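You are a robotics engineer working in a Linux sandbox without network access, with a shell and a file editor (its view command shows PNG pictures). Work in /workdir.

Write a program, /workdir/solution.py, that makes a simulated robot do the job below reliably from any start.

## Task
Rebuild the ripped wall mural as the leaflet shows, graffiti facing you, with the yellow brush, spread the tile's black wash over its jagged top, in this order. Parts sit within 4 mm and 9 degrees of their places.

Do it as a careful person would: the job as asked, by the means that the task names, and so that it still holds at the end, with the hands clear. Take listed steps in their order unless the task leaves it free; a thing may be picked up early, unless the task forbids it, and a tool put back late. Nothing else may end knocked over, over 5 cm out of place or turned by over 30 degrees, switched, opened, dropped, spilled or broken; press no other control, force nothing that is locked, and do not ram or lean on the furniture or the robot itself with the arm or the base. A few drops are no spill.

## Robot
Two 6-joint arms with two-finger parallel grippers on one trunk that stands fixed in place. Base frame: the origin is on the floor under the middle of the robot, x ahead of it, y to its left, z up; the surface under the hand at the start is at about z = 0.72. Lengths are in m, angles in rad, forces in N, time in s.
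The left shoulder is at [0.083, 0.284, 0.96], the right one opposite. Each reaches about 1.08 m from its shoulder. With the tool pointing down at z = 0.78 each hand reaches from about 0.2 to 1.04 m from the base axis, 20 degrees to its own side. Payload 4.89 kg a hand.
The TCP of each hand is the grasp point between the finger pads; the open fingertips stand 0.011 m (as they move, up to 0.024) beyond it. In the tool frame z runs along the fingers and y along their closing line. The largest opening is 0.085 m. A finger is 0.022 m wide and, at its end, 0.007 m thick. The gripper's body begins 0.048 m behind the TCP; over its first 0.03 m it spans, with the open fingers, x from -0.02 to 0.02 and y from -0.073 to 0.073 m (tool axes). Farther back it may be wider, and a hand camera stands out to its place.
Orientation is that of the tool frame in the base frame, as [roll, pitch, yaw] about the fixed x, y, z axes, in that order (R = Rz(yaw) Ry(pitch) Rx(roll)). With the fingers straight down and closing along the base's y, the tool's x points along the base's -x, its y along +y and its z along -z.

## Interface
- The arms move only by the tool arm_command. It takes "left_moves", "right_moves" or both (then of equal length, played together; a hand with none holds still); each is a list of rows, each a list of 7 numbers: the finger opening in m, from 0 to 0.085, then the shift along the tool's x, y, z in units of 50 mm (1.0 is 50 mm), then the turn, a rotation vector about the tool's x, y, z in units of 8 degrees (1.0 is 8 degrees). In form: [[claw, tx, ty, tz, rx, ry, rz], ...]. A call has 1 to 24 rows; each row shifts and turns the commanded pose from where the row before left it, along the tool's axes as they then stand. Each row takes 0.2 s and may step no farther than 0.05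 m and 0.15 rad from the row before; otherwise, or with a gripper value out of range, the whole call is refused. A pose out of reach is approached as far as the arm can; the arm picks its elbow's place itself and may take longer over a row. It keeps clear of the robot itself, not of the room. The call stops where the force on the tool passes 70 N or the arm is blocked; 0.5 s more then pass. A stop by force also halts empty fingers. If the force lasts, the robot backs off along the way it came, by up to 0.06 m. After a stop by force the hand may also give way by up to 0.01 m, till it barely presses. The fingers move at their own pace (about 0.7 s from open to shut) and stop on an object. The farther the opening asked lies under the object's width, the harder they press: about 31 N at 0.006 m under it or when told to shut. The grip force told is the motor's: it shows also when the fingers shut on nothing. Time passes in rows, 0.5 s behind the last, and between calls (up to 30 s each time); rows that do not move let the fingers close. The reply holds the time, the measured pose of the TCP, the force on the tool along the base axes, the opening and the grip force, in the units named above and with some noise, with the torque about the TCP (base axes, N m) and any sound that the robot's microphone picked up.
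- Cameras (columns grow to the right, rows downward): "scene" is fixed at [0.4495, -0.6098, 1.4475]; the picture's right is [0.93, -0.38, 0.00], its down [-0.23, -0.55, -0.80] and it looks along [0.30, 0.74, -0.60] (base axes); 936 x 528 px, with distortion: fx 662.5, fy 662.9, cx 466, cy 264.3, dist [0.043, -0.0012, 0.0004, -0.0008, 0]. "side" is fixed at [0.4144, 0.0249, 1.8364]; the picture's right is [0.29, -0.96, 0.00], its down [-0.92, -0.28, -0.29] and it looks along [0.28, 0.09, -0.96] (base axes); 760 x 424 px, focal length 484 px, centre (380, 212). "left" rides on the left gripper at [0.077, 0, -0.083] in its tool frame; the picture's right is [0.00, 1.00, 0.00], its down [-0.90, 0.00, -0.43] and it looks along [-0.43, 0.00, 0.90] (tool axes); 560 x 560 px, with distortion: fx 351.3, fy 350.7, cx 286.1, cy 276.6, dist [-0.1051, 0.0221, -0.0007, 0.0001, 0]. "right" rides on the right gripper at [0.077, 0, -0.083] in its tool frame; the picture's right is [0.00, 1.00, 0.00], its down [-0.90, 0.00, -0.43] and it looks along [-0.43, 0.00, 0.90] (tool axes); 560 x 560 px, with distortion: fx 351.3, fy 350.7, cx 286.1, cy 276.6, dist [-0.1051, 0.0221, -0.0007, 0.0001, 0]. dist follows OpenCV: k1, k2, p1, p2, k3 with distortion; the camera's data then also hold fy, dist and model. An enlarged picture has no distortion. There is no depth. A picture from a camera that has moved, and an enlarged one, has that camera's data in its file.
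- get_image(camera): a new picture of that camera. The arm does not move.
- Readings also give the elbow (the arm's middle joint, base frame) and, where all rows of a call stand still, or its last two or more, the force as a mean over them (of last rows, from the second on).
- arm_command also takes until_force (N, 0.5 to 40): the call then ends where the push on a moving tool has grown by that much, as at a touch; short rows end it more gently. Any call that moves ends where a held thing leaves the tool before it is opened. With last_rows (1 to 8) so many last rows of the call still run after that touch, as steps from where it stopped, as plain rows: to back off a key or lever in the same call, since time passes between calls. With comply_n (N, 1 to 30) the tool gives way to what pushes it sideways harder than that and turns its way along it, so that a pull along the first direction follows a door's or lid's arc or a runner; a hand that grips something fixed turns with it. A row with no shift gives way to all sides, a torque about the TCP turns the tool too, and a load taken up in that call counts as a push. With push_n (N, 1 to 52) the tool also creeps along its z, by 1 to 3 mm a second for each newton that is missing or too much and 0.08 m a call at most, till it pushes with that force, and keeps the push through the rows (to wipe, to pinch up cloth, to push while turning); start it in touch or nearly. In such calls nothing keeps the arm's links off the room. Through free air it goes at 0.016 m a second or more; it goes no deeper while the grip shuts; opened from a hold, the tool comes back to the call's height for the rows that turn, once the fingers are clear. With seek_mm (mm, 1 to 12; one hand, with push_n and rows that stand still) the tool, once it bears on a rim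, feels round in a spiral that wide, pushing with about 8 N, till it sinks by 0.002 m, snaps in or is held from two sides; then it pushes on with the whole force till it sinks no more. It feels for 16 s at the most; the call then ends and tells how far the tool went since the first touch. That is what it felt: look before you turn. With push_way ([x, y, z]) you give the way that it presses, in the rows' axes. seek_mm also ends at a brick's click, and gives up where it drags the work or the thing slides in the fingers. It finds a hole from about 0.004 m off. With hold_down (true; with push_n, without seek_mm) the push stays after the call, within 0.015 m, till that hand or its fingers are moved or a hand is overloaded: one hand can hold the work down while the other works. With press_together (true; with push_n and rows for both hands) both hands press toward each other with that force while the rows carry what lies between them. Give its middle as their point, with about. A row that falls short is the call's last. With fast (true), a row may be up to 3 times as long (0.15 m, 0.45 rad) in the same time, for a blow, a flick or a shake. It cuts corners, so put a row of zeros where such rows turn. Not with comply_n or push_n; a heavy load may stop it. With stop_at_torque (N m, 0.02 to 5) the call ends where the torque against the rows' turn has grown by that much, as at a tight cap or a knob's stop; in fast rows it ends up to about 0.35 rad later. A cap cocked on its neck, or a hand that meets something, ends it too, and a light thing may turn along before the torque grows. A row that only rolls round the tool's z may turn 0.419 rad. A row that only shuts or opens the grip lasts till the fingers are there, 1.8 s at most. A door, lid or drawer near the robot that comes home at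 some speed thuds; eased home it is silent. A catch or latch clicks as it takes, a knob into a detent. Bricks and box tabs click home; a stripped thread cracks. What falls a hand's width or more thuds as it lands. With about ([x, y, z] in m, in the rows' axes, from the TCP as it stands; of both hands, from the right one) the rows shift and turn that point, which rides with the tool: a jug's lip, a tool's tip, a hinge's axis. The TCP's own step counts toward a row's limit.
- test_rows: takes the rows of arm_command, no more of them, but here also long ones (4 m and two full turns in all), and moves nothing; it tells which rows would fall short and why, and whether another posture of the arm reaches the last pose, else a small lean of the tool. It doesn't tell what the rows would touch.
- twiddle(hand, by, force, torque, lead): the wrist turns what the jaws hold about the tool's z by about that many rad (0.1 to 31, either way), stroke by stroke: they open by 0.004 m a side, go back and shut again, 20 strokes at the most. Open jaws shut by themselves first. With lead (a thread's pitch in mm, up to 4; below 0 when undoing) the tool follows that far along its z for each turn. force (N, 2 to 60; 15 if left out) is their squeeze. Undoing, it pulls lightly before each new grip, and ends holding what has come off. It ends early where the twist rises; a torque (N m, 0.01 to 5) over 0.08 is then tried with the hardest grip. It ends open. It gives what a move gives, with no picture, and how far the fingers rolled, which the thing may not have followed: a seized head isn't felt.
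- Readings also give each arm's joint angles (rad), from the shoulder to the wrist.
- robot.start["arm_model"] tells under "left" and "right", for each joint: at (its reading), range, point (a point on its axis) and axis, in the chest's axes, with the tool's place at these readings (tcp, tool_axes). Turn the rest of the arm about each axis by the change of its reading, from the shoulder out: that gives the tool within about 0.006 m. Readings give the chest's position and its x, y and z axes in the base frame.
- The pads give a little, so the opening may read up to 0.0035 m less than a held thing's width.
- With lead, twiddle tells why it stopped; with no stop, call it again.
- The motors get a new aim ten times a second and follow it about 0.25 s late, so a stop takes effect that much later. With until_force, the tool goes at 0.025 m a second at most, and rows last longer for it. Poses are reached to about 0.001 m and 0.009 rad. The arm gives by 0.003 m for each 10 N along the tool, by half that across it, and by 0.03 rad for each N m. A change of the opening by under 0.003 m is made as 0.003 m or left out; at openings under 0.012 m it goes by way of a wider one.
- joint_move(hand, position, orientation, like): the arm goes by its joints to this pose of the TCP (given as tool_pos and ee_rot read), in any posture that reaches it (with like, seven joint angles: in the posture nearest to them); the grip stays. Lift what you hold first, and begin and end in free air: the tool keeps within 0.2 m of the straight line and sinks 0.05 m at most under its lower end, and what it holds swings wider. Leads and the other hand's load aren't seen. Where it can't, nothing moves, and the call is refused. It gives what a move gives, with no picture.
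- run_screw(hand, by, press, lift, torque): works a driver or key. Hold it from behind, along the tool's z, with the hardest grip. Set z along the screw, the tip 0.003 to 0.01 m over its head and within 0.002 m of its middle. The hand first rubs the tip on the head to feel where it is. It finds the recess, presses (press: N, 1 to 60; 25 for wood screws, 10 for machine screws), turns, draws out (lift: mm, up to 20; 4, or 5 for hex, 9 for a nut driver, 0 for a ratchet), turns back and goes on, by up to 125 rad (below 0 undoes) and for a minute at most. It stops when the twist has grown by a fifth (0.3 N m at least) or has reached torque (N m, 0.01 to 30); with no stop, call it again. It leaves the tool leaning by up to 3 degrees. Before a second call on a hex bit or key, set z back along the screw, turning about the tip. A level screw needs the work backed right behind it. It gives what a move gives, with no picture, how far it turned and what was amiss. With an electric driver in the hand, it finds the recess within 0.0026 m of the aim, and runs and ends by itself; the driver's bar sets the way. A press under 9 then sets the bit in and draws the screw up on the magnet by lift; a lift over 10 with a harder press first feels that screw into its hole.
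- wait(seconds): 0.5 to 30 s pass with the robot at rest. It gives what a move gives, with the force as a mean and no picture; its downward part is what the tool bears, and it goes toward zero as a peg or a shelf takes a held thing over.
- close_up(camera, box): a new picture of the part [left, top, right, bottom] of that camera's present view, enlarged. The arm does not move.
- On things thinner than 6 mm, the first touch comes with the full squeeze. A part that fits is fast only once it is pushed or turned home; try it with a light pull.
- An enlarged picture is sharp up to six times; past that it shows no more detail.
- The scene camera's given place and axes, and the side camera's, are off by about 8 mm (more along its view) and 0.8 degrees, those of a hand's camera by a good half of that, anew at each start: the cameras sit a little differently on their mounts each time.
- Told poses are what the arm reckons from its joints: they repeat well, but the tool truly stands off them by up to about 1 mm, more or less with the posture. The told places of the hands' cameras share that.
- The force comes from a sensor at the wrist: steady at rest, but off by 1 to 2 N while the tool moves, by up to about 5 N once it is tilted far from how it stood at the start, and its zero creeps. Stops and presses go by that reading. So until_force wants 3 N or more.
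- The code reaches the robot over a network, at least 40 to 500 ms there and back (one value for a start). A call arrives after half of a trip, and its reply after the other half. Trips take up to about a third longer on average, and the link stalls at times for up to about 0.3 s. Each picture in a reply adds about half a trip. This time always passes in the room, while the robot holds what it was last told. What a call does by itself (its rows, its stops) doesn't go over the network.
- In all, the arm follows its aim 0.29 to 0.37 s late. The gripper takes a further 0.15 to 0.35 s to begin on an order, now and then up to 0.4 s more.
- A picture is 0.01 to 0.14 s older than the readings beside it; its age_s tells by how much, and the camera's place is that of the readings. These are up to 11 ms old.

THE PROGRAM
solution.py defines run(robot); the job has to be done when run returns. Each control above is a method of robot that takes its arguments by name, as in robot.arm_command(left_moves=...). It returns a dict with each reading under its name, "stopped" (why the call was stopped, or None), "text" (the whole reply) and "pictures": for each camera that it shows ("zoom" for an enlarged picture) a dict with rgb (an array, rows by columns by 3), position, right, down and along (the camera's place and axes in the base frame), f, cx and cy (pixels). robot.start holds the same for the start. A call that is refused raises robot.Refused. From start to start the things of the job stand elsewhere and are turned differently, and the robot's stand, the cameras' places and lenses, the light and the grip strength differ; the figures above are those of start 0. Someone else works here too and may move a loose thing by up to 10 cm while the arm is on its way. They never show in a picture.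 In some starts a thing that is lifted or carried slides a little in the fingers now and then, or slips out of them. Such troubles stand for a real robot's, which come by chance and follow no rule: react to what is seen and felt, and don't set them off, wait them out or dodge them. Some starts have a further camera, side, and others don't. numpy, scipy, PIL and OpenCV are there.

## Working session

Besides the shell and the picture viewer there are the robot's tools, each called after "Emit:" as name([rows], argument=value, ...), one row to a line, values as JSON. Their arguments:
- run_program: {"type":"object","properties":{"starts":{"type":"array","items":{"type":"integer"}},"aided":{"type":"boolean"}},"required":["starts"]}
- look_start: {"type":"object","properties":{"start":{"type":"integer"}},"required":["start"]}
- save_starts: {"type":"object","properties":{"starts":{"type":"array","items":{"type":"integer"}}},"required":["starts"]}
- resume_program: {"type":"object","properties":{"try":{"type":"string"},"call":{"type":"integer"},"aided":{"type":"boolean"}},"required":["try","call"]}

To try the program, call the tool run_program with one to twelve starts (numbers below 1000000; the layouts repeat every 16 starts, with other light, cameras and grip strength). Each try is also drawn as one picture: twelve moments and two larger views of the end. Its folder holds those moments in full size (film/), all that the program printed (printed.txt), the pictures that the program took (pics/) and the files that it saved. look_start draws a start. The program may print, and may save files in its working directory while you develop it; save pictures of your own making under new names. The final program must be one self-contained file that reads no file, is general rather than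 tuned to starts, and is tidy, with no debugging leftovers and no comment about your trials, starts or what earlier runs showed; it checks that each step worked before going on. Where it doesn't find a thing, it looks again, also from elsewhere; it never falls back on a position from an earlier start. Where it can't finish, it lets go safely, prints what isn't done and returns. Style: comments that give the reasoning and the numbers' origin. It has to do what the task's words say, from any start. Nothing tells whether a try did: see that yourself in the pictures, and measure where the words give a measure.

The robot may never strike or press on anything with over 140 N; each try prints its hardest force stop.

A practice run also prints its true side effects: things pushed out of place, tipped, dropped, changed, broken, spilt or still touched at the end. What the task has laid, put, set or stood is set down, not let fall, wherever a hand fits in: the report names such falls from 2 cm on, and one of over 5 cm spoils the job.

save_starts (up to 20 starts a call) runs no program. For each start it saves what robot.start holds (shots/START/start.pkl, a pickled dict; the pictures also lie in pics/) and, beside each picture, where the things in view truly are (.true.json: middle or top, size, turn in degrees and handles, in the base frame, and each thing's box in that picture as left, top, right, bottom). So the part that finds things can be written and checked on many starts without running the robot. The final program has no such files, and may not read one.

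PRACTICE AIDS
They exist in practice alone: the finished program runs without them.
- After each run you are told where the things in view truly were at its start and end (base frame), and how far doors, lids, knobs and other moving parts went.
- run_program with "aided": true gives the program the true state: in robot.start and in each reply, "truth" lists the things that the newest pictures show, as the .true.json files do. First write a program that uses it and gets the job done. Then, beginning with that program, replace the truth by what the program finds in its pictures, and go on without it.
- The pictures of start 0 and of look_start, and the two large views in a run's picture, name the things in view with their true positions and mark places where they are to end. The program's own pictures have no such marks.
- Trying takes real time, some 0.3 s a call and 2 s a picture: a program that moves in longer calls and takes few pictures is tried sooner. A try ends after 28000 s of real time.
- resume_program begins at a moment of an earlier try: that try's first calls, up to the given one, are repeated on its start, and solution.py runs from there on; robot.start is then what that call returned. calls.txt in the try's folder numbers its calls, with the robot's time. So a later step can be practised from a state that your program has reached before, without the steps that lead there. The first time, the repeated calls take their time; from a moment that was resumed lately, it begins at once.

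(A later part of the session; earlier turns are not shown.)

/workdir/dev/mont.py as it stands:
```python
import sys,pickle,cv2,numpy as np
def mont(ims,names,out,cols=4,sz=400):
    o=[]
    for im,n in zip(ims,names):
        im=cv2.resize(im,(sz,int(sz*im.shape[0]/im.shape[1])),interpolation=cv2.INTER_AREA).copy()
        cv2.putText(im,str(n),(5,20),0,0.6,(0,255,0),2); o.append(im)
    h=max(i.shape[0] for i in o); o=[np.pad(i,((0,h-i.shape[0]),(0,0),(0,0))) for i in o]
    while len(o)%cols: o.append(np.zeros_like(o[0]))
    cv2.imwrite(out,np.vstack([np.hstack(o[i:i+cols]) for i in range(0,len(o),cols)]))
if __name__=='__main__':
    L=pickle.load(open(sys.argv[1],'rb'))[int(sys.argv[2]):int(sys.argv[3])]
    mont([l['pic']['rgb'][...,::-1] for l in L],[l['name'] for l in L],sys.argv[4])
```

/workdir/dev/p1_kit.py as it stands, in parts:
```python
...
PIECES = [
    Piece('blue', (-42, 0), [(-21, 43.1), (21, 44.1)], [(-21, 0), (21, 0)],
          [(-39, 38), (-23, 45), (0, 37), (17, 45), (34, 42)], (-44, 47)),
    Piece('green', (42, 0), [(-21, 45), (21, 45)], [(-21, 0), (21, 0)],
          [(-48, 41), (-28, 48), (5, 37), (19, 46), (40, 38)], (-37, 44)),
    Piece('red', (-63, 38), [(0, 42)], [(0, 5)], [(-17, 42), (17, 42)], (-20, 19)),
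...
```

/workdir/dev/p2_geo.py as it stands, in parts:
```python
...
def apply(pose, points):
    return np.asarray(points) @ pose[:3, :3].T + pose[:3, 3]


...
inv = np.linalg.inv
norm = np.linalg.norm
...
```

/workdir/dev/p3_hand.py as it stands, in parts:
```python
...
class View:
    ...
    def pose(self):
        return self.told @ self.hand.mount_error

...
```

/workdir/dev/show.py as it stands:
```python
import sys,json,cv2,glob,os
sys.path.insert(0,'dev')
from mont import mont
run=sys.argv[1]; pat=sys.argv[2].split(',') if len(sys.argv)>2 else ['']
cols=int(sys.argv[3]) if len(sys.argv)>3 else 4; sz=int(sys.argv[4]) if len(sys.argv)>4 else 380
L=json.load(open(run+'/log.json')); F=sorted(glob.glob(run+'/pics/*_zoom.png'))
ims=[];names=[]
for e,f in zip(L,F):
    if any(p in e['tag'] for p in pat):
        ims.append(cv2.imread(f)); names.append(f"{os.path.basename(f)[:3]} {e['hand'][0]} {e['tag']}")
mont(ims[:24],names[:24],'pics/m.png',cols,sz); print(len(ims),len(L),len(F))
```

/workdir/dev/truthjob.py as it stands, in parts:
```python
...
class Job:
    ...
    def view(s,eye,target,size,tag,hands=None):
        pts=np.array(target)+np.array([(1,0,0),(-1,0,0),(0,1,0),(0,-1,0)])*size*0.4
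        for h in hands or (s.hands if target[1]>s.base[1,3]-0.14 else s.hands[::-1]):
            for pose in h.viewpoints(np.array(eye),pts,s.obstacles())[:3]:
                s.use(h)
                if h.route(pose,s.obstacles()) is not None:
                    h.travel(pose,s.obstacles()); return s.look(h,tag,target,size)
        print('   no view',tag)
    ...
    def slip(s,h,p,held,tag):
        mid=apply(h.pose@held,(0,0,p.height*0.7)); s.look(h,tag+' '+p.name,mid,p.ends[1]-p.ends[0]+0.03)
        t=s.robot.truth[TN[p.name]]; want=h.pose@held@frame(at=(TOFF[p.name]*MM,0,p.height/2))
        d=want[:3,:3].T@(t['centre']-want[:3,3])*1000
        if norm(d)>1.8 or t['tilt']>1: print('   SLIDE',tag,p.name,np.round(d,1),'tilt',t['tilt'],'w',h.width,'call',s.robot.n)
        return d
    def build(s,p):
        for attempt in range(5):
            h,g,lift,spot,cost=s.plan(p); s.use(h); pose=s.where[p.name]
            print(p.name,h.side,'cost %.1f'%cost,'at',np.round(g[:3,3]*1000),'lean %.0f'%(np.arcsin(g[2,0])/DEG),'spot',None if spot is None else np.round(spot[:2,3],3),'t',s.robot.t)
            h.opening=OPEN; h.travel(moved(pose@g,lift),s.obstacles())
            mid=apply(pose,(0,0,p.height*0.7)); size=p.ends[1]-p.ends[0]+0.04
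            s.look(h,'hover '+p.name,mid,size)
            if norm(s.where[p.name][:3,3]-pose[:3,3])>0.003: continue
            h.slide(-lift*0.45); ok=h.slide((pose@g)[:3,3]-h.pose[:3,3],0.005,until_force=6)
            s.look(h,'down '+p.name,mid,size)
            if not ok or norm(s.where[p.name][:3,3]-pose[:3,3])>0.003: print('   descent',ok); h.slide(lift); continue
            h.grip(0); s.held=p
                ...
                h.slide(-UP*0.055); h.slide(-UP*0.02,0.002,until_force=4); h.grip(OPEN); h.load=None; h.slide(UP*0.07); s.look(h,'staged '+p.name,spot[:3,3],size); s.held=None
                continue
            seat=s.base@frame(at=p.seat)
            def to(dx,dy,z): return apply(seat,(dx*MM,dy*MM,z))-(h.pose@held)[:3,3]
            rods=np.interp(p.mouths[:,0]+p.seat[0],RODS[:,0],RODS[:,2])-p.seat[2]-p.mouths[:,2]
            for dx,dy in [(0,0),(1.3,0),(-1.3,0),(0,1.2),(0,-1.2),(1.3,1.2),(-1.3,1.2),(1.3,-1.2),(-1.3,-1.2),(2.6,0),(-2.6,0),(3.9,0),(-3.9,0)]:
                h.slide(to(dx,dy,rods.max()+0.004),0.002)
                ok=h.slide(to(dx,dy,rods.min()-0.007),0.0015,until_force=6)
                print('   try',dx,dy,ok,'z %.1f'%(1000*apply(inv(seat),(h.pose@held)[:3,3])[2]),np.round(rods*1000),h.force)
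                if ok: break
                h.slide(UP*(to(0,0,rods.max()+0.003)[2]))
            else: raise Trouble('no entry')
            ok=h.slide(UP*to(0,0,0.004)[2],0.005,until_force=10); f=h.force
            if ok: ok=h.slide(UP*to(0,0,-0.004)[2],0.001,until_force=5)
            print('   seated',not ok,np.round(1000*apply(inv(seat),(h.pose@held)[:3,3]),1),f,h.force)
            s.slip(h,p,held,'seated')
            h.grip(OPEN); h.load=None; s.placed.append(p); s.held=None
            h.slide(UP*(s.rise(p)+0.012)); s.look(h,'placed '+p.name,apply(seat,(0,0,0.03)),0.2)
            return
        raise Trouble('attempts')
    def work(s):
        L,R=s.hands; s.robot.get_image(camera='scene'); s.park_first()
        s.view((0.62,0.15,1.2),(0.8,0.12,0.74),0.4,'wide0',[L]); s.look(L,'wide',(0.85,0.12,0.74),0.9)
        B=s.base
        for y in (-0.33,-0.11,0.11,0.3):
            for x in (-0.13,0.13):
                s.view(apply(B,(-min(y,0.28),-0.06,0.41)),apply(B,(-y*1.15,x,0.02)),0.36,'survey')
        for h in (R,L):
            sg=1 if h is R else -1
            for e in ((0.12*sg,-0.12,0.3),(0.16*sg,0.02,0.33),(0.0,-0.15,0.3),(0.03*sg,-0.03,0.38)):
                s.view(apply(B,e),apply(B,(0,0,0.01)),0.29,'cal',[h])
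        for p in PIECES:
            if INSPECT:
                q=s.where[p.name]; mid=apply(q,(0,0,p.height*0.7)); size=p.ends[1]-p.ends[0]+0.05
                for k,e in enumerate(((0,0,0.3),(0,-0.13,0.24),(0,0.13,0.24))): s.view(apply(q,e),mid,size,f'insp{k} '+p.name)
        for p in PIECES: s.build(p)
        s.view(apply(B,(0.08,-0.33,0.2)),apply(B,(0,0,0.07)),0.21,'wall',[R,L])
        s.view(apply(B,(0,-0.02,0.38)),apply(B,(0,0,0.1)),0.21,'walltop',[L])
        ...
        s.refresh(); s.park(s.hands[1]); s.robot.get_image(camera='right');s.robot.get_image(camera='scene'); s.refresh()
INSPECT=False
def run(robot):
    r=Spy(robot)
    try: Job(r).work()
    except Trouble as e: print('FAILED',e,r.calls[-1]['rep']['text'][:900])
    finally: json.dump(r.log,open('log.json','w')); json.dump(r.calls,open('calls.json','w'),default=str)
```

Emit:
run_program(starts=[0,1], aided=true)

```text
start 0: the program ran to its end; ended at 351 s after 208 calls; force stops 0; side effects: none; picture: runs/012_start0/film.png
truly, at the start (base frame, m): blue wall piece middle [0.794, -0.175, 0.743], turned -102.0 degrees; green wall piece middle [0.799, 0.329, 0.744], turned -120.0 degrees; red wall piece middle [0.727, 0.179, 0.741], turned -86.0 degrees; purple wall piece middle [0.641, 0.205, 0.741], turned -171.0 degrees; yellow wall piece middle [0.891, 0.487, 0.741], turned 83.0 degrees; small wall piece middle [0.977, -0.193, 0.736], turned 72.0 degrees; jagged wall top middle [0.67, 0.357, 0.748], turned 4.0 degrees; yellow brush middle [0.642, 0.015, 0.744], turned -125.0 degrees; wash tile middle [0.65, -0.2, 0.724], turned -87.0 degrees; brush rest middle [0.648, 0.023, 0.732], turned -125.0 degrees; mould plate middle [0.71, -0.342, 0.75], turned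 -90.0 degrees; mould plate middle [0.71, -0.386, 0.75], turned -90.0 degrees
truly, at the end (base frame, m): blue wall piece middle [0.821, 0.111, 0.763], turned -90.0 degrees; green wall piece middle [0.82, 0.029, 0.764], turned -90.0 degrees; red wall piece middle [0.82, 0.134, 0.799], turned -90.0 degrees; purple wall piece middle [0.82, 0.007, 0.799], turned -90.0 degrees; yellow wall piece middle [0.821, 0.071, 0.799], turned -90.0 degrees; small wall piece middle [0.821, 0.008, 0.836], turned -90.0 degrees; jagged wall top middle [0.82, 0.09, 0.848], turned 90.0 degrees; yellow brush middle [0.642, 0.015, 0.744], turned -125.0 degrees; leaflet middle [1.007, 0.081, 0.853], turned -85.0 degrees; brush rest middle [0.648, 0.023, 0.732], turned -125.0 degrees; wash tile middle [0.65, -0.2, 0.724], turned -87.0 degrees; mould plate middle [0.71, -0.518, 0.75], turned -90.0 degrees; mould plate middle [0.71, -0.474, 0.75], turned -90.0 degrees; mould plate middle [0.71, -0.43, 0.75], turned -90.0 degrees
blue left cost 1.6 at [-14.   0.  36.] lean 40 spot None t 70.7
   try 0 0 True z 92.7 [100. 105.] [-2.5 -1.5  2.5]
   seated True [-0.2  0.4  0.2] [-1.9 -1.4  2.4] [-2.1 -1.6  3.3]
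green right cost 2.2 at [30.  0. 42.] lean 30 spot None t 109.2
   try 0 0 True z 94.0 [102. 120.] [ 0.4  0.4 -0.6]
   seated True [ 1.  -0.2  0.1] [ 1.2  0.5 -0.5] [0.9 0.4 1. ]
red left cost 0.0 at [-0.  0. 41.] lean -0 spot None t 149.4
   try 0 0 True z 50.8 [57.] [ 0.2 -0.1  0.8]
   seated True [-0.4 -0.2  0.4] [-0.2  0.1  0.5] [-0.1  0.3  1.2]
purple left cost 0.0 at [-0.  0. 41.] lean -0 spot None t 176.2
   try 0 0 True z 68.0 [76.] [-0.3  0.1  1.1]
   seated True [-0.5  0.1  0.6] [-0.4  0.5  0.6] [-0.2 -0.2  2.1]
yellow left cost 0.0 at [-0.  0. 41.] lean -0 spot None t 206.1
   try 0 0 True z 49.5 [61. 57.] [-0.1 -0.5  0.3]
   seated True [-0.7  0.1  0.7] [-0.5 -0.3  1.4] [0.  0.2 2.1]
small right cost 1.7 at [-4.  0. 30.] lean 20 spot [ 0.72 -0.09] t 246.5
small left cost 0.6 at [-0.  0. 27.] lean -0 spot None t 278.2
   try 0 0 True z 32.6 [40.] [-0.2 -0.3  0.4]
   seated True [0.8 0.6 0. ] [-0.6 -0.6  0.7] [-0.3 -0.8  1.7]
top left cost 0.0 at [ 0. -0. 49.] lean -0 spot None t 304.5
   try 0 0 True z 12.5 [20. 25. 22.] [-0.3 -0.3  0.1]
   seated True [-1.2 -0.5  0.4] [-0.4 -0.4  0.4] [ 0.  -0.7  1.8]

start 1: the program ran to its end; ended at 324 s after 189 calls; force stops 0; side effects: none; picture: runs/012_start1/film.png
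truly, at the start (base frame, m): blue wall piece middle [0.805, -0.185, 0.743], turned -2.0 degrees; green wall piece middle [0.742, 0.169, 0.744], turned -125.0 degrees; red wall piece middle [0.731, -0.051, 0.741], turned -111.0 degrees; purple wall piece middle [0.659, 0.211, 0.741], turned -175.0 degrees; yellow wall piece middle [0.871, 0.213, 0.741], turned 47.0 degrees; small wall piece middle [0.828, -0.246, 0.736], turned -52.0 degrees; jagged wall top middle [0.825, 0.362, 0.748], turned 85.0 degrees; yellow brush middle [0.628, 0.052, 0.744], turned -72.0 degrees; wash tile middle [0.65, -0.25, 0.724], turned -87.0 degrees; mould plate middle [0.71, -0.392, 0.75], turned -90.0 degrees; brush rest middle [0.625, 0.061, 0.732], turned -72.0 degrees; mould plate middle [0.71, -0.436, 0.75], turned -90.0 degrees
truly, at the end (base frame, m): blue wall piece middle [0.819, 0.061, 0.763], turned -90.0 degrees; green wall piece middle [0.82, -0.019, 0.764], turned -90.0 degrees; red wall piece middle [0.819, 0.084, 0.799], turned -90.0 degrees; purple wall piece middle [0.82, -0.042, 0.799], turned -91.0 degrees; yellow wall piece middle [0.819, 0.021, 0.799], turned -90.0 degrees; small wall piece middle [0.819, -0.042, 0.836], turned -90.0 degrees; jagged wall top middle [0.82, 0.04, 0.848], turned 90.0 degrees; yellow brush middle [0.628, 0.052, 0.744], turned -72.0 degrees; brush rest middle [0.625, 0.061, 0.732], turned -72.0 degrees; wash tile middle [0.65, -0.25, 0.724], turned -87.0 degrees; leaflet middle [1.103, 0.112, 0.853], turned -92.0 degrees; mould plate middle [0.71, -0.48, 0.75], turned -90.0 degrees; mould plate middle [0.71, -0.524, 0.75], turned -90.0 degrees; mould plate middle [0.71, -0.436, 0.75], turned -90.0 degrees; mould plate middle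 [0.71, -0.568, 0.75], turned -90.0 degrees
blue left cost 1.6 at [-14.   0.  36.] lean 40 spot None t 70.6
   SLIDE carried blue [ 1.8 -1.   0.1] tilt 0 w 0.0339 call 57
   try 0 0 True z 93.7 [100. 105.] [-0.7  0.8 -1.3]
   seated True [-0.  -0.4  0.1] [-0.7  0.8 -1. ] [-0.5  0.5 -0.3]
green right cost 1.7 at [24.  0. 39.] lean 30 spot None t 115.6
   try 0 0 True z 94.8 [102. 120.] [ 1.3 -0.8 -0.2]
   seated True [-0.2  0.5 -0.4] [ 0.6 -0.5  0.3] [ 0.2 -0.9  1.3]
red left cost 0.8 at [-0.  0. 41.] lean -0 spot None t 153.6
   try 0 0 True z 49.5 [57.] [-0.4 -0.1  0.6]
   seated True [ 0.  -0.3  0.3] [-0.2  0.2  0.2] [-0.7  0.5  1.2]
purple left cost 0.0 at [-0.  0. 41.] lean -0 spot None t 182.0
   try 0 0 True z 69.6 [76.] [-0.8  0.3  0.6]
   seated True [0.3 0.8 0.8] [-0.6 -0.3  0.4] [-0.4 -0.1  0.7]
yellow left cost 0.0 at [-0.  0. 41.] lean -0 spot None t 212.5
   SLIDE carried yellow [ 1.6 -0.9 -0.3] tilt 1 w 0.0339 call 135
   try 0 0 True z 49.1 [61. 57.] [ 0.1  0.2 -0.2]
   seated True [ 0.2 -0.5  0.2] [-0.2  0.2 -0.1] [-0.1  0.3  1.2]
small right cost 0.6 at [-0.  0. 27.] lean -0 spot None t 250.2
   try 0 0 True z 32.4 [40.] [ 0.  -0.2  0.3]
   seated True [-0.4 -0.3  0.2] [0.1 0.1 0.2] [ 0.2 -0.3  0.6]
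top left cost 0.0 at [-0.  0. 49.] lean -0 spot None t 280.9
   try 0 0 True z 13.5 [20. 25. 22.] [-0.3 -0.2  0. ]
   seated True [0.1 0.2 0.1] [-0.8 -0.3 -0.6] [-0.7  0.   1.3]
```

```bash
cd /workdir; python3 dev/show.py runs/012_start0 wall 2 750
```

```text
2 75 75
```

View /workdir/pics/m.png

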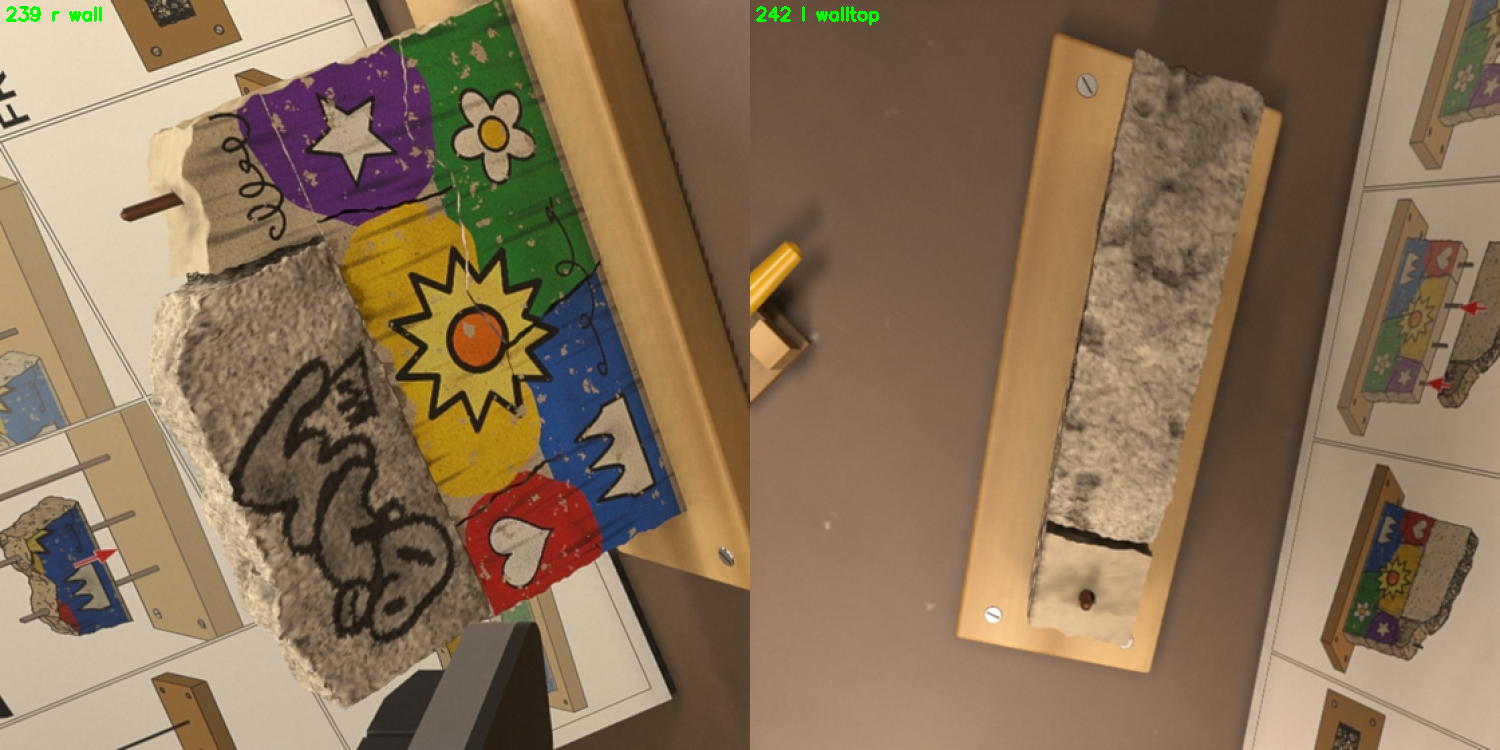

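```bash
cd /workdir; ls pics | head -80 | tr '\n' ' '; python3 - <<'E'
import pickle,cv2
L=pickle.load(open('runs/004_start0/log.pkl','rb'))
print([(i,l['name']) for i,l in enumerate(L)])
E
```

```text
a.png b.png m.png m0.png m1.png [(0, 'leaf'), (1, 'leaf0'), (2, 'leaf1'), (3, 'leaf2'), (4, 'leaf3'), (5, 'leaf4'), (6, 'jaggedw_pre'), (7, 'jaggedw_held'), (8, 'jaggedw_-45'), (9, 'jaggedw_135'), (10, 'jaggedw_under'), (11, 'purplew_pre'), (12, 'purplew_held'), (13, 'purplew_-45'), (14, 'purplew_135'), (15, 'purplew_under'), (16, 'redw_pre'), (17, 'redw_held'), (18, 'redw_-45'), (19, 'redw_135'), (20, 'redw_under'), (21, 'greenw_pre'), (22, 'greenw_held'), (23, 'greenw_-45'), (24, 'greenw_135'), (25, 'greenw_under')]
```

```bash
cd /workdir; python3 - <<'E'
import pickle,cv2,sys
sys.path.insert(0,'dev')
from mont import mont
L=pickle.load(open('runs/004_start0/log.pkl','rb'))[:6]
mont([l['pic']['rgb'][...,::-1] for l in L],[l['name'] for l in L],'pics/m.png',3,560)
E
```

```text
(no output)
```

View /workdir/pics/m.png

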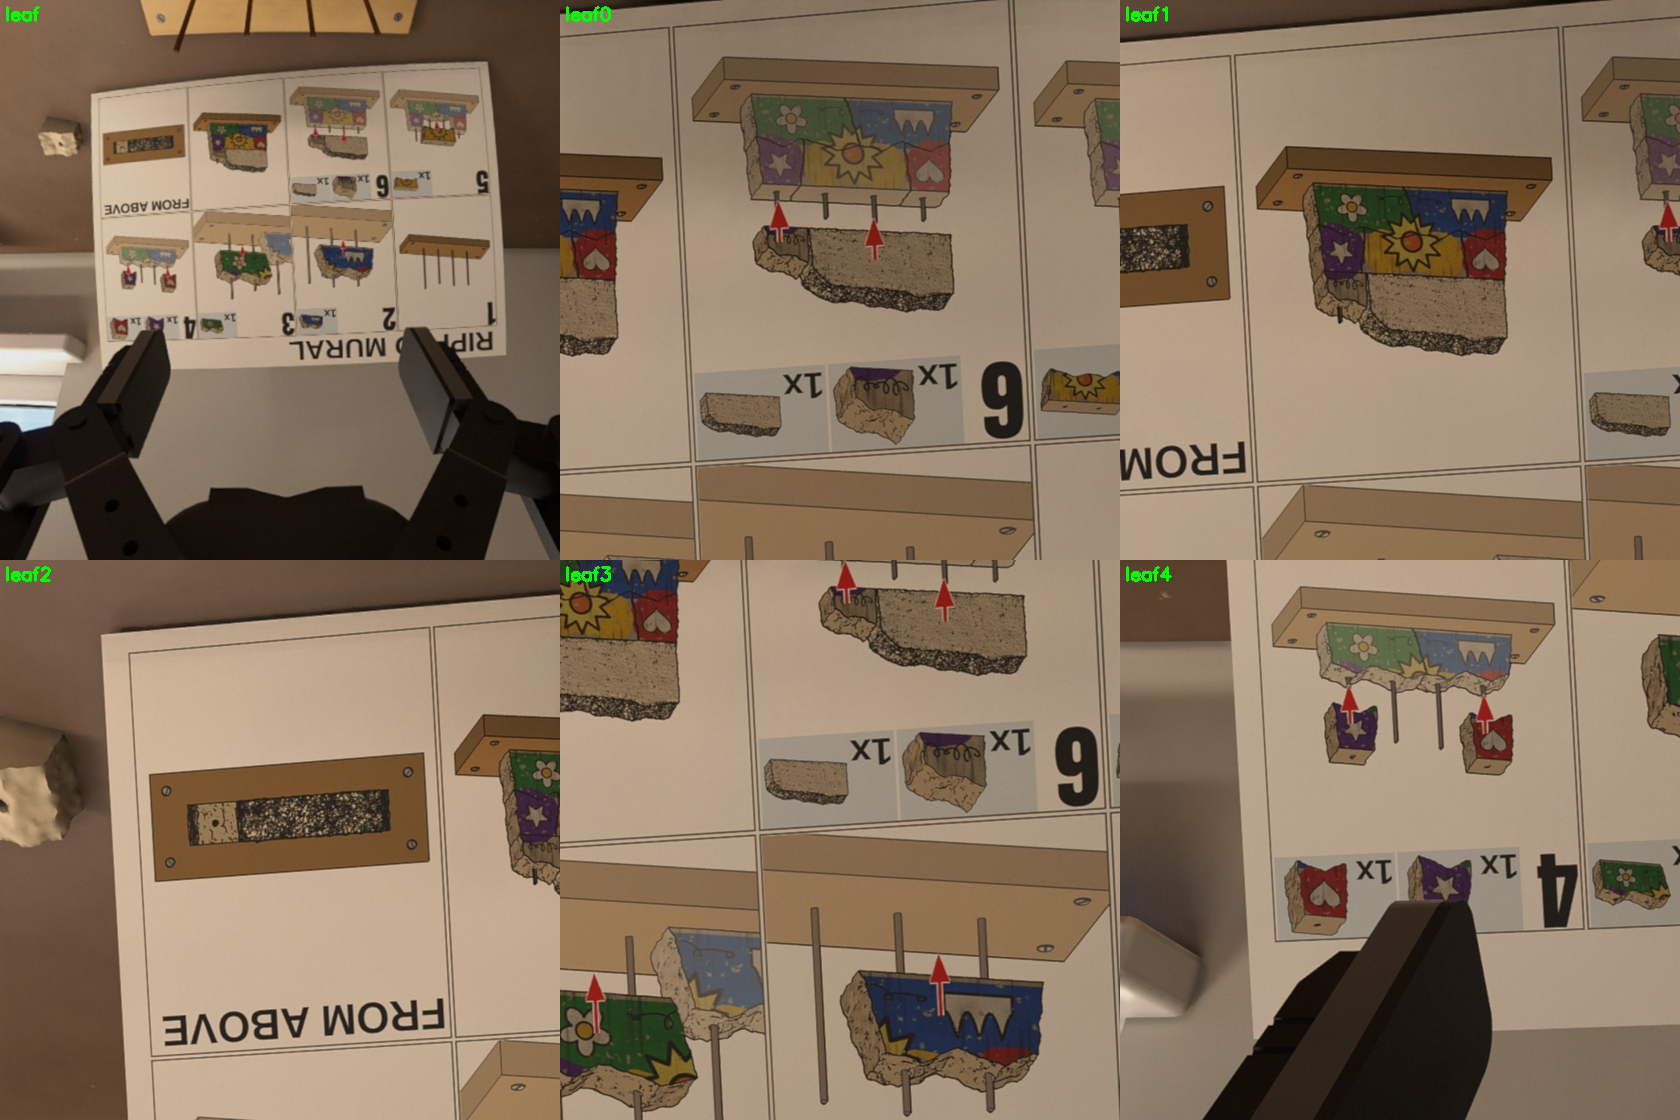

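```bash
cd /workdir; python3 - <<'E'
s=open('dev/truthjob.py').read()
s=s.replace("""            for x in (-0.13,0.13):
                s.view(apply(B,(-min(y,0.28),-0.06,0.41)),apply(B,(-y*1.15,x,0.02)),0.36,'survey')""",
"""            for x in ((-0.2,-0.02) if y in (-0.33,0.11) else (-0.02,-0.2)):
                s.view(apply(B,(-min(y,0.28),x,0.41)),apply(B,(-y*1.15,x*1.3+0.14,0.02)),0.38,'survey')""")
s=s.replace("""        for p in PIECES: s.build(p)
""","""        for n,size in (('yellow brush',0.24),('wash tile',0.16)):
            c=np.array(s.robot.truth[n]['centre']); s.view(c+(0,0,0.36),c,size,n); s.view(c+(0.08,0.05,0.33),c,size,n)
        for p in PIECES: s.build(p)
""")
s=s.replace("INSPECT=False","INSPECT=True")
s=s.replace("""                print('   try',dx,dy,ok""","""                if not ok or dx or dy: print('   try',dx,dy,ok""")
s=s.replace("""            print('   seated',not ok""","""            if ok or abs(apply(inv(seat),(h.pose@held)[:3,3])[2])>0.0015: print('   seated',not ok""")
s=s.replace("if norm(d)>1.8 or t['tilt']>1: print","if norm(d)>2.4 or t['tilt']>1: print")
s=s.replace("""            print(p.name,h.side,'cost""","""            if spot is not None or attempt: print(p.name,h.side,'cost""")
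s=s.replace("r.calls[-1]['rep']['text'][:900]","r.n,r.tag")
open('dev/truthjob.py','w').write(s)
E
cat dev/p1_kit.py dev/p2_geo.py dev/p3_hand.py dev/truthjob.py > solution.py
```

```text
(no output)
```

Emit:
run_program(starts=[2,3,4,5,7,8], aided=true)

```text
start 2: the program ran to its end; ended at 308 s after 171 calls; force stops 0; side effects: rip green broken; bit~0/3 is still touched; picture: runs/013_start2/film.png
truly, at the start (base frame, m): blue wall piece middle [0.925, -0.197, 0.743], turned -94.0 degrees; green wall piece middle [0.785, 0.237, 0.744], turned -111.0 degrees; red wall piece middle [0.623, 0.145, 0.741], turned -174.0 degrees; purple wall piece middle [0.876, 0.182, 0.741], turned -147.0 degrees; yellow wall piece middle [0.89, 0.352, 0.741], turned 37.0 degrees; small wall piece middle [0.922, 0.076, 0.736], turned -65.0 degrees; jagged wall top middle [0.66, 0.279, 0.748], turned -128.0 degrees; yellow brush middle [0.661, -0.052, 0.744], turned -53.0 degrees; wash tile middle [0.65, -0.25, 0.724], turned -87.0 degrees; brush rest middle [0.655, -0.045, 0.732], turned -53.0 degrees
truly, at the end (base frame, m): blue wall piece middle [0.819, 0.06, 0.763], turned -91.0 degrees; green wall piece middle [-8.2, 14.7, -59.976], turned -111.0 degrees; red wall piece middle [0.623, 0.145, 0.741], turned -174.0 degrees; purple wall piece middle [0.876, 0.182, 0.741], turned -147.0 degrees; yellow wall piece middle [0.89, 0.352, 0.741], turned 37.0 degrees; small wall piece middle [0.922, 0.076, 0.736], turned -65.0 degrees; jagged wall top middle [0.66, 0.279, 0.748], turned -128.0 degrees; yellow brush middle [0.661, -0.052, 0.744], turned -53.0 degrees
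   no view insp2 blue
   no view insp2 small
   SLIDE shut green [-10290.2 -13552.1 -60722.9] tilt 0 w 0.0403 call 121
   SLIDE lifted green [-10290.1 -13552.1 -60792.4] tilt 0 w 0.0403 call 123
   SLIDE carried green [-14626.2  -9062.3 -60888.1] tilt 0 w 0.0403 call 125
   try 0 0 False z -60321.9 [102. 120.] [ 0.4  0.2 -0.7]
   try 1.3 0 False z -60148.2 [102. 120.] [ 0.   0.2 -1.2]
   try -1.3 0 False z -59977.2 [102. 120.] [ 0.9  0.1 -2.1]
   try 0 1.2 False z -59722.4 [102. 120.] [ 0.4  0.3 -1.4]
   try 0 -1.2 False z -59504.2 [102. 120.] [ 0.1  0.  -1. ]
   try 1.3 1.2 False z -59285.4 [102. 120.] [ 0.8 -0.3 -1.3]
   try -1.3 1.2 False z -59043.2 [102. 120.] [-0.3 -0.5 -1.1]
   try 1.3 -1.2 False z -58763.2 [102. 120.] [ 1.5 -0.5 -0.9]
   try -1.3 -1.2 False z -58474.5 [102. 120.] [ 0.3 -0.2 -1.3]
   try 2.6 0 False z -58159.9 [102. 120.] [ 0.6  0.1 -1.8]
   try -2.6 0 False z -57888.0 [102. 120.] [ 0.5  0.5 -1.7]
   try 3.9 0 False z -57465.3 [102. 120.] [ 1.3 -0.5 -2.1]
   try -3.9 0 False z -57078.8 [102. 120.] [ 0.5  0.  -0.6]
FAILED no entry 171 carried green

start 3: the program ran to its end; ended at 306 s after 136 calls; force stops 0; side effects: rip green broken; picture: runs/013_start3/film.png
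truly, at the start (base frame, m): blue wall piece middle [0.816, -0.197, 0.743], turned -131.0 degrees; green wall piece middle [0.8, 0.314, 0.744], turned -82.0 degrees; red wall piece middle [0.929, -0.202, 0.741], turned 154.0 degrees; purple wall piece middle [0.925, 0.088, 0.741], turned -142.0 degrees; yellow wall piece middle [0.769, 0.465, 0.741], turned -18.0 degrees; small wall piece middle [0.727, -0.042, 0.736], turned 161.0 degrees; jagged wall top middle [0.671, 0.357, 0.748], turned -64.0 degrees; yellow brush middle [0.625, 0.045, 0.744], turned -83.0 degrees; wash tile middle [0.65, -0.2, 0.724], turned -87.0 degrees; brush rest middle [0.624, 0.054, 0.732], turned -83.0 degrees; mould plate middle [0.71, -0.342, 0.75], turned -90.0 degrees; mould plate middle [0.71, -0.386, 0.75], turned -90.0 degrees
truly, at the end (base frame, m): blue wall piece middle [0.821, 0.111, 0.763], turned -90.0 degrees; green wall piece middle [-8.2, 14.75, -59.976], turned -82.0 degrees; red wall piece middle [0.929, -0.202, 0.741], turned 154.0 degrees; purple wall piece middle [0.925, 0.088, 0.741], turned -142.0 degrees; yellow wall piece middle [0.769, 0.465, 0.741], turned -18.0 degrees; small wall piece middle [0.727, -0.042, 0.736], turned 161.0 degrees; jagged wall top middle [0.671, 0.357, 0.748], turned -64.0 degrees; yellow brush middle [0.625, 0.045, 0.744], turned -83.0 degrees; brush rest middle [0.624, 0.054, 0.732], turned -83.0 degrees; leaflet middle [1.095, 0.008, 0.853], turned -95.0 degrees; wash tile middle [0.65, -0.2, 0.724], turned -87.0 degrees; mould plate middle [0.71, -0.518, 0.75], turned -90.0 degrees; mould plate middle [0.71, -0.474, 0.75], turned -90.0 degrees; mould plate middle [0.71, -0.43, 0.75], turned -90.0 degrees
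   no view insp2 yellow
   SLIDE shut green [-15680.3  -6854.7 -60691.6] tilt 0 w 0.022 call 129
   SLIDE lifted green [-15680.4  -6854.4 -60760.5] tilt 0 w 0.022 call 131
   SLIDE carried green [-14886.3  -9082.3 -60823.4] tilt 0 w 0.022 call 133
   TROUBLE lost 0.022 [0.8198 0.0402 0.9316]
   now {'name': 'green wall piece', 'centre': [-8.2, 14.75, -59.976], 'size': [0.092, 0.034, 0.048], 'yaw': -82.0, 'tilt': 0, 'foot_top_z': [-60.0, -59.952]}
FAILED no grasp for green 136 lost green

start 4: the program ran to its end; ended at 495 s after 238 calls; force stops 0; side effects: rip beige broken; picture: runs/013_start4/film.png
truly, at the start (base frame, m): blue wall piece middle [0.914, -0.064, 0.743], turned 96.0 degrees; green wall piece middle [0.777, 0.207, 0.744], turned -76.0 degrees; red wall piece middle [0.817, -0.175, 0.741], turned 60.0 degrees; purple wall piece middle [0.863, 0.202, 0.741], turned -110.0 degrees; yellow wall piece middle [0.613, 0.165, 0.741], turned -66.0 degrees; small wall piece middle [0.919, -0.201, 0.736], turned 180.0 degrees; jagged wall top middle [0.735, 0.376, 0.748], turned 48.0 degrees; yellow brush middle [0.66, -0.079, 0.744], turned -120.0 degrees; brush rest middle [0.664, -0.071, 0.732], turned -120.0 degrees; wash tile middle [0.65, -0.25, 0.724], turned -87.0 degrees; mould plate middle [0.71, -0.392, 0.75], turned -90.0 degrees; mould plate middle [0.71, -0.436, 0.75], turned -90.0 degrees
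truly, at the end (base frame, m): blue wall piece middle [0.82, 0.061, 0.763], turned -90.0 degrees; green wall piece middle [0.82, -0.019, 0.764], turned -90.0 degrees; red wall piece middle [0.82, 0.084, 0.799], turned -90.0 degrees; purple wall piece middle [0.82, -0.042, 0.799], turned -90.0 degrees; yellow wall piece middle [0.82, 0.021, 0.799], turned -90.0 degrees; small wall piece middle [-8.2, 18.7, -59.984], turned 180.0 degrees; jagged wall top middle [0.735, 0.376, 0.748], turned 48.0 degrees; yellow brush middle [0.66, -0.079, 0.744], turned -120.0 degrees; brush rest middle [0.664, -0.071, 0.732], turned -120.0 degrees; leaflet middle [1.066, 0.092, 0.853], turned -85.0 degrees; wash tile middle [0.65, -0.25, 0.724], turned -87.0 degrees; mould plate middle [0.71, -0.392, 0.75], turned -90.0 degrees
   no view insp1 blue
blue right cost 0.3 at [-2.  0. 38.] lean 10 spot [0.72 0.1 ] t 210.2
   SLIDE carried blue [ 1.2 -0.3 -5. ] tilt 1 w 0.034 call 112
blue left cost 1.8 at [-18.   0.  38.] lean 30 spot None t 254.7
   MOVED red down red [ 0.817 -0.175  0.72 ] 60 -> {'name': 'red wall piece', 'centre': [0.834, -0.272, 0.741], 'size': [0.039, 0.034, 0.042], 'yaw': 53.0, 'tilt': 0, 'foot_top_z': [0.72, 0.762]}
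   descent True
red right cost 0.3 at [ 2.  0. 40.] lean 10 spot None t 352.0
   SLIDE carried purple [ 0.5 -0.2 -6. ] tilt 1 w 0.034 call 196
   SLIDE shut small [  8939.8 -18499.6 -60869.4] tilt 0 w 0.0184 call 231
   SLIDE lifted small [  8939.3 -18500.3 -60938.8] tilt 0 w 0.0184 call 233
   SLIDE carried small [-18474.7  -8669.5 -61005.4] tilt 0 w 0.0184 call 235
   TROUBLE lost 0.0184 [ 0.8214 -0.0422  0.9005]
   now {'name': 'small wall piece', 'centre': [-8.2, 18.7, -59.984], 'size': [0.037, 0.034, 0.032], 'yaw': 180.0, 'tilt': 0, 'foot_top_z': [-60.0, -59.968]}
FAILED no grasp for small 238 lost small

start 5: the program ran to its end; ended at 452 s after 226 calls; force stops 0; side effects: rip beige broken; picture: runs/013_start5/film.png
truly, at the start (base frame, m): blue wall piece middle [0.743, -0.182, 0.743], turned 80.0 degrees; green wall piece middle [0.669, 0.186, 0.744], turned -88.0 degrees; red wall piece middle [0.837, -0.183, 0.741], turned -97.0 degrees; purple wall piece middle [0.734, 0.054, 0.741], turned -162.0 degrees; yellow wall piece middle [0.86, 0.406, 0.741], turned 139.0 degrees; small wall piece middle [0.896, -0.179, 0.736], turned -13.0 degrees; jagged wall top middle [0.897, 0.178, 0.748], turned -83.0 degrees; yellow brush middle [0.624, 0.01, 0.744], turned -115.0 degrees; mould plate middle [0.71, -0.392, 0.75], turned -90.0 degrees; wash tile middle [0.65, -0.25, 0.724], turned -87.0 degrees; mould plate middle [0.71, -0.436, 0.75], turned -90.0 degrees; mould plate middle [0.71, -0.48, 0.75], turned -90.0 degrees; brush rest middle [0.628, 0.019, 0.732], turned -115.0 degrees; plate holder middle [0.71, -0.48, 0.727], turned -90.0 degrees; mould plate middle [0.71, -0.524, 0.75], turned -90.0 degrees
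truly, at the end (base frame, m): blue wall piece middle [0.821, 0.061, 0.763], turned -90.0 degrees; green wall piece middle [0.821, -0.019, 0.764], turned -90.0 degrees; red wall piece middle [0.82, 0.084, 0.799], turned -90.0 degrees; purple wall piece middle [0.819, -0.041, 0.799], turned -90.0 degrees; yellow wall piece middle [0.821, 0.021, 0.799], turned -90.0 degrees; small wall piece middle [-8.207, 18.697, -59.984], turned -14.0 degrees; jagged wall top middle [0.897, 0.178, 0.748], turned -83.0 degrees; yellow brush middle [0.624, 0.01, 0.744], turned -115.0 degrees; brush rest middle [0.628, 0.019, 0.732], turned -115.0 degrees; leaflet middle [1.088, 0.031, 0.853], turned -84.0 degrees; wash tile middle [0.65, -0.25, 0.724], turned -87.0 degrees; mould plate middle [0.71, -0.392, 0.75], turned -90.0 degrees
   no view insp1 yellow
   no view insp1 top
   STOP 109 stopped in row 5 (left hand): the held thing left the tool; the commanded pose is now the measured one
   TROUBLE lift 0.0 [ 0.7395 -0.1991  0.8426]
   now {'name': 'blue wall piece', 'centre': [0.734, -0.194, 0.743], 'size': [0.091, 0.034, 0.046], 'yaw': 81.0, 'tilt': 0, 'foot_top_z': [0.72, 0.766]}
blue left cost 2.6 at [-16.   0.  53.] lean 10 spot None t 230.5
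   SLIDE carried purple [-0.1 -0.5 -4.5] tilt 0 w 0.0341 call 183
   SLIDE shut small [-13593.3  16238.7 -60642.7] tilt 0 w 0.022 call 219
   SLIDE lifted small [-13168.5  16238.6 -60806.3] tilt 0 w 0.022 call 221
   SLIDE carried small [-18527.3  -9236.4 -60904.5] tilt 0 w 0.022 call 223
   TROUBLE lost 0.022 [ 0.8214 -0.0429  0.8989]
   now {'name': 'small wall piece', 'centre': [-8.207, 18.697, -59.984], 'size': [0.037, 0.034, 0.032], 'yaw': -14.0, 'tilt': 0, 'foot_top_z': [-60.0, -59.968]}
FAILED no grasp for small 226 lost small

start 7: the program ran to its end; ended at 297 s after 137 calls; force stops 1, the hardest at 117 N; side effects: rip green broken; picture: runs/013_start7/film.png
truly, at the start (base frame, m): blue wall piece middle [0.767, -0.156, 0.743], turned 11.0 degrees; green wall piece middle [0.717, 0.196, 0.744], turned -60.0 degrees; red wall piece middle [0.656, -0.149, 0.741], turned 77.0 degrees; purple wall piece middle [0.915, 0.095, 0.741], turned -83.0 degrees; yellow wall piece middle [0.596, 0.302, 0.741], turned 121.0 degrees; small wall piece middle [0.827, -0.284, 0.736], turned 108.0 degrees; jagged wall top middle [0.852, 0.301, 0.748], turned 57.0 degrees; yellow brush middle [0.661, 0.015, 0.744], turned -82.0 degrees; wash tile middle [0.65, -0.25, 0.724], turned -87.0 degrees; brush rest middle [0.659, 0.025, 0.732], turned -82.0 degrees; mould plate middle [0.71, -0.392, 0.75], turned -90.0 degrees; mould plate middle [0.71, -0.436, 0.75], turned -90.0 degrees
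truly, at the end (base frame, m): blue wall piece middle [0.821, 0.061, 0.763], turned -90.0 degrees; green wall piece middle [-8.2, 14.7, -59.976], turned -60.0 degrees; red wall piece middle [0.656, -0.149, 0.741], turned 77.0 degrees; purple wall piece middle [0.915, 0.095, 0.741], turned -83.0 degrees; yellow wall piece middle [0.596, 0.302, 0.741], turned 121.0 degrees; small wall piece middle [0.827, -0.284, 0.736], turned 108.0 degrees; jagged wall top middle [0.852, 0.301, 0.748], turned 57.0 degrees; yellow brush middle [0.661, 0.015, 0.744], turned -82.0 degrees; brush rest middle [0.659, 0.025, 0.732], turned -82.0 degrees; leaflet middle [1.102, 0.092, 0.853], turned -93.0 degrees; wash tile middle [0.65, -0.25, 0.724], turned -87.0 degrees; mould plate middle [0.71, -0.392, 0.75], turned -90.0 degrees
   no view insp2 purple
   SLIDE carried blue [-0.8 -0.3 -3.6] tilt 1 w 0.034 call 114
   STOP 129 stopped in row 1 (right hand): the force on the tool passed its limit at 117 N (the readings are from after the stop); the commanded pose is now the measured one
   SLIDE shut green [-16509.7   -849.4 -60856.5] tilt 0 w 0.0216 call 130
   SLIDE lifted green [-16387.    -761.  -60961.7] tilt 0 w 0.0216 call 132
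   SLIDE carried green [-14323.6  -8849.2 -60988.8] tilt 0 w 0.0216 call 134
   TROUBLE lost 0.0216 [ 0.8216 -0.0468  0.9131]
   now {'name': 'green wall piece', 'centre': [-8.2, 14.7, -59.976], 'size': [0.092, 0.034, 0.048], 'yaw': -60.0, 'tilt': 0, 'foot_top_z': [-60.0, -59.952]}
FAILED no grasp for green 137 lost green

start 8: the program ran to its end; ended at 476 s after 252 calls; force stops 0; side effects: none; picture: runs/013_start8/film.png
truly, at the start (base frame, m): blue wall piece middle [0.896, -0.243, 0.743], turned -122.0 degrees; green wall piece middle [0.777, 0.261, 0.744], turned -81.0 degrees; red wall piece middle [0.795, -0.112, 0.741], turned -135.0 degrees; purple wall piece middle [0.643, 0.238, 0.741], turned -173.0 degrees; yellow wall piece middle [0.851, 0.419, 0.741], turned -48.0 degrees; small wall piece middle [0.745, -0.251, 0.736], turned 126.0 degrees; jagged wall top middle [0.847, 0.251, 0.748], turned -104.0 degrees; yellow brush middle [0.714, 0.094, 0.744], turned -76.0 degrees; wash tile middle [0.65, -0.2, 0.724], turned -87.0 degrees; mould plate middle [0.71, -0.342, 0.75], turned -90.0 degrees; mould plate middle [0.71, -0.386, 0.75], turned -90.0 degrees; mould plate middle [0.71, -0.43, 0.75], turned -90.0 degrees; plate holder middle [0.71, -0.43, 0.727], turned -90.0 degrees; mould plate middle [0.71, -0.474, 0.75], turned -90.0 degrees; brush rest middle [0.712, 0.103, 0.732], turned -76.0 degrees; mould side middle [0.826, -0.43, 0.756], turned -90.0 degrees
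truly, at the end (base frame, m): blue wall piece middle [0.82, 0.11, 0.763], turned -90.0 degrees; green wall piece middle [0.82, 0.03, 0.764], turned -90.0 degrees; red wall piece middle [0.82, 0.134, 0.799], turned -90.0 degrees; purple wall piece middle [0.82, 0.008, 0.799], turned -90.0 degrees; yellow wall piece middle [0.82, 0.07, 0.799], turned -90.0 degrees; small wall piece middle [0.82, 0.008, 0.836], turned -90.0 degrees; jagged wall top middle [0.821, 0.09, 0.848], turned 90.0 degrees; yellow brush middle [0.714, 0.094, 0.744], turned -76.0 degrees; leaflet middle [1.044, 0.089, 0.853], turned -98.0 degrees; brush rest middle [0.712, 0.103, 0.732], turned -76.0 degrees; wash tile middle [0.65, -0.2, 0.724], turned -87.0 degrees; mould plate middle [0.71, -0.518, 0.75], turned -90.0 degrees; mould plate middle [0.71, -0.474, 0.75], turned -90.0 degrees; mould plate middle [0.71, -0.43, 0.75], turned -90.0 degrees
   MOVED blue down blue [ 0.897 -0.242  0.72 ] -122 -> {'name': 'blue wall piece', 'centre': [0.917, -0.189, 0.743], 'size': [0.091, 0.034, 0.046], 'yaw': -125.0, 'tilt': 0, 'foot_top_z': [0.72, 0.766]}
   descent True
blue right cost 3.2 at [26.  0. 58.] lean 10 spot None t 215.5
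```

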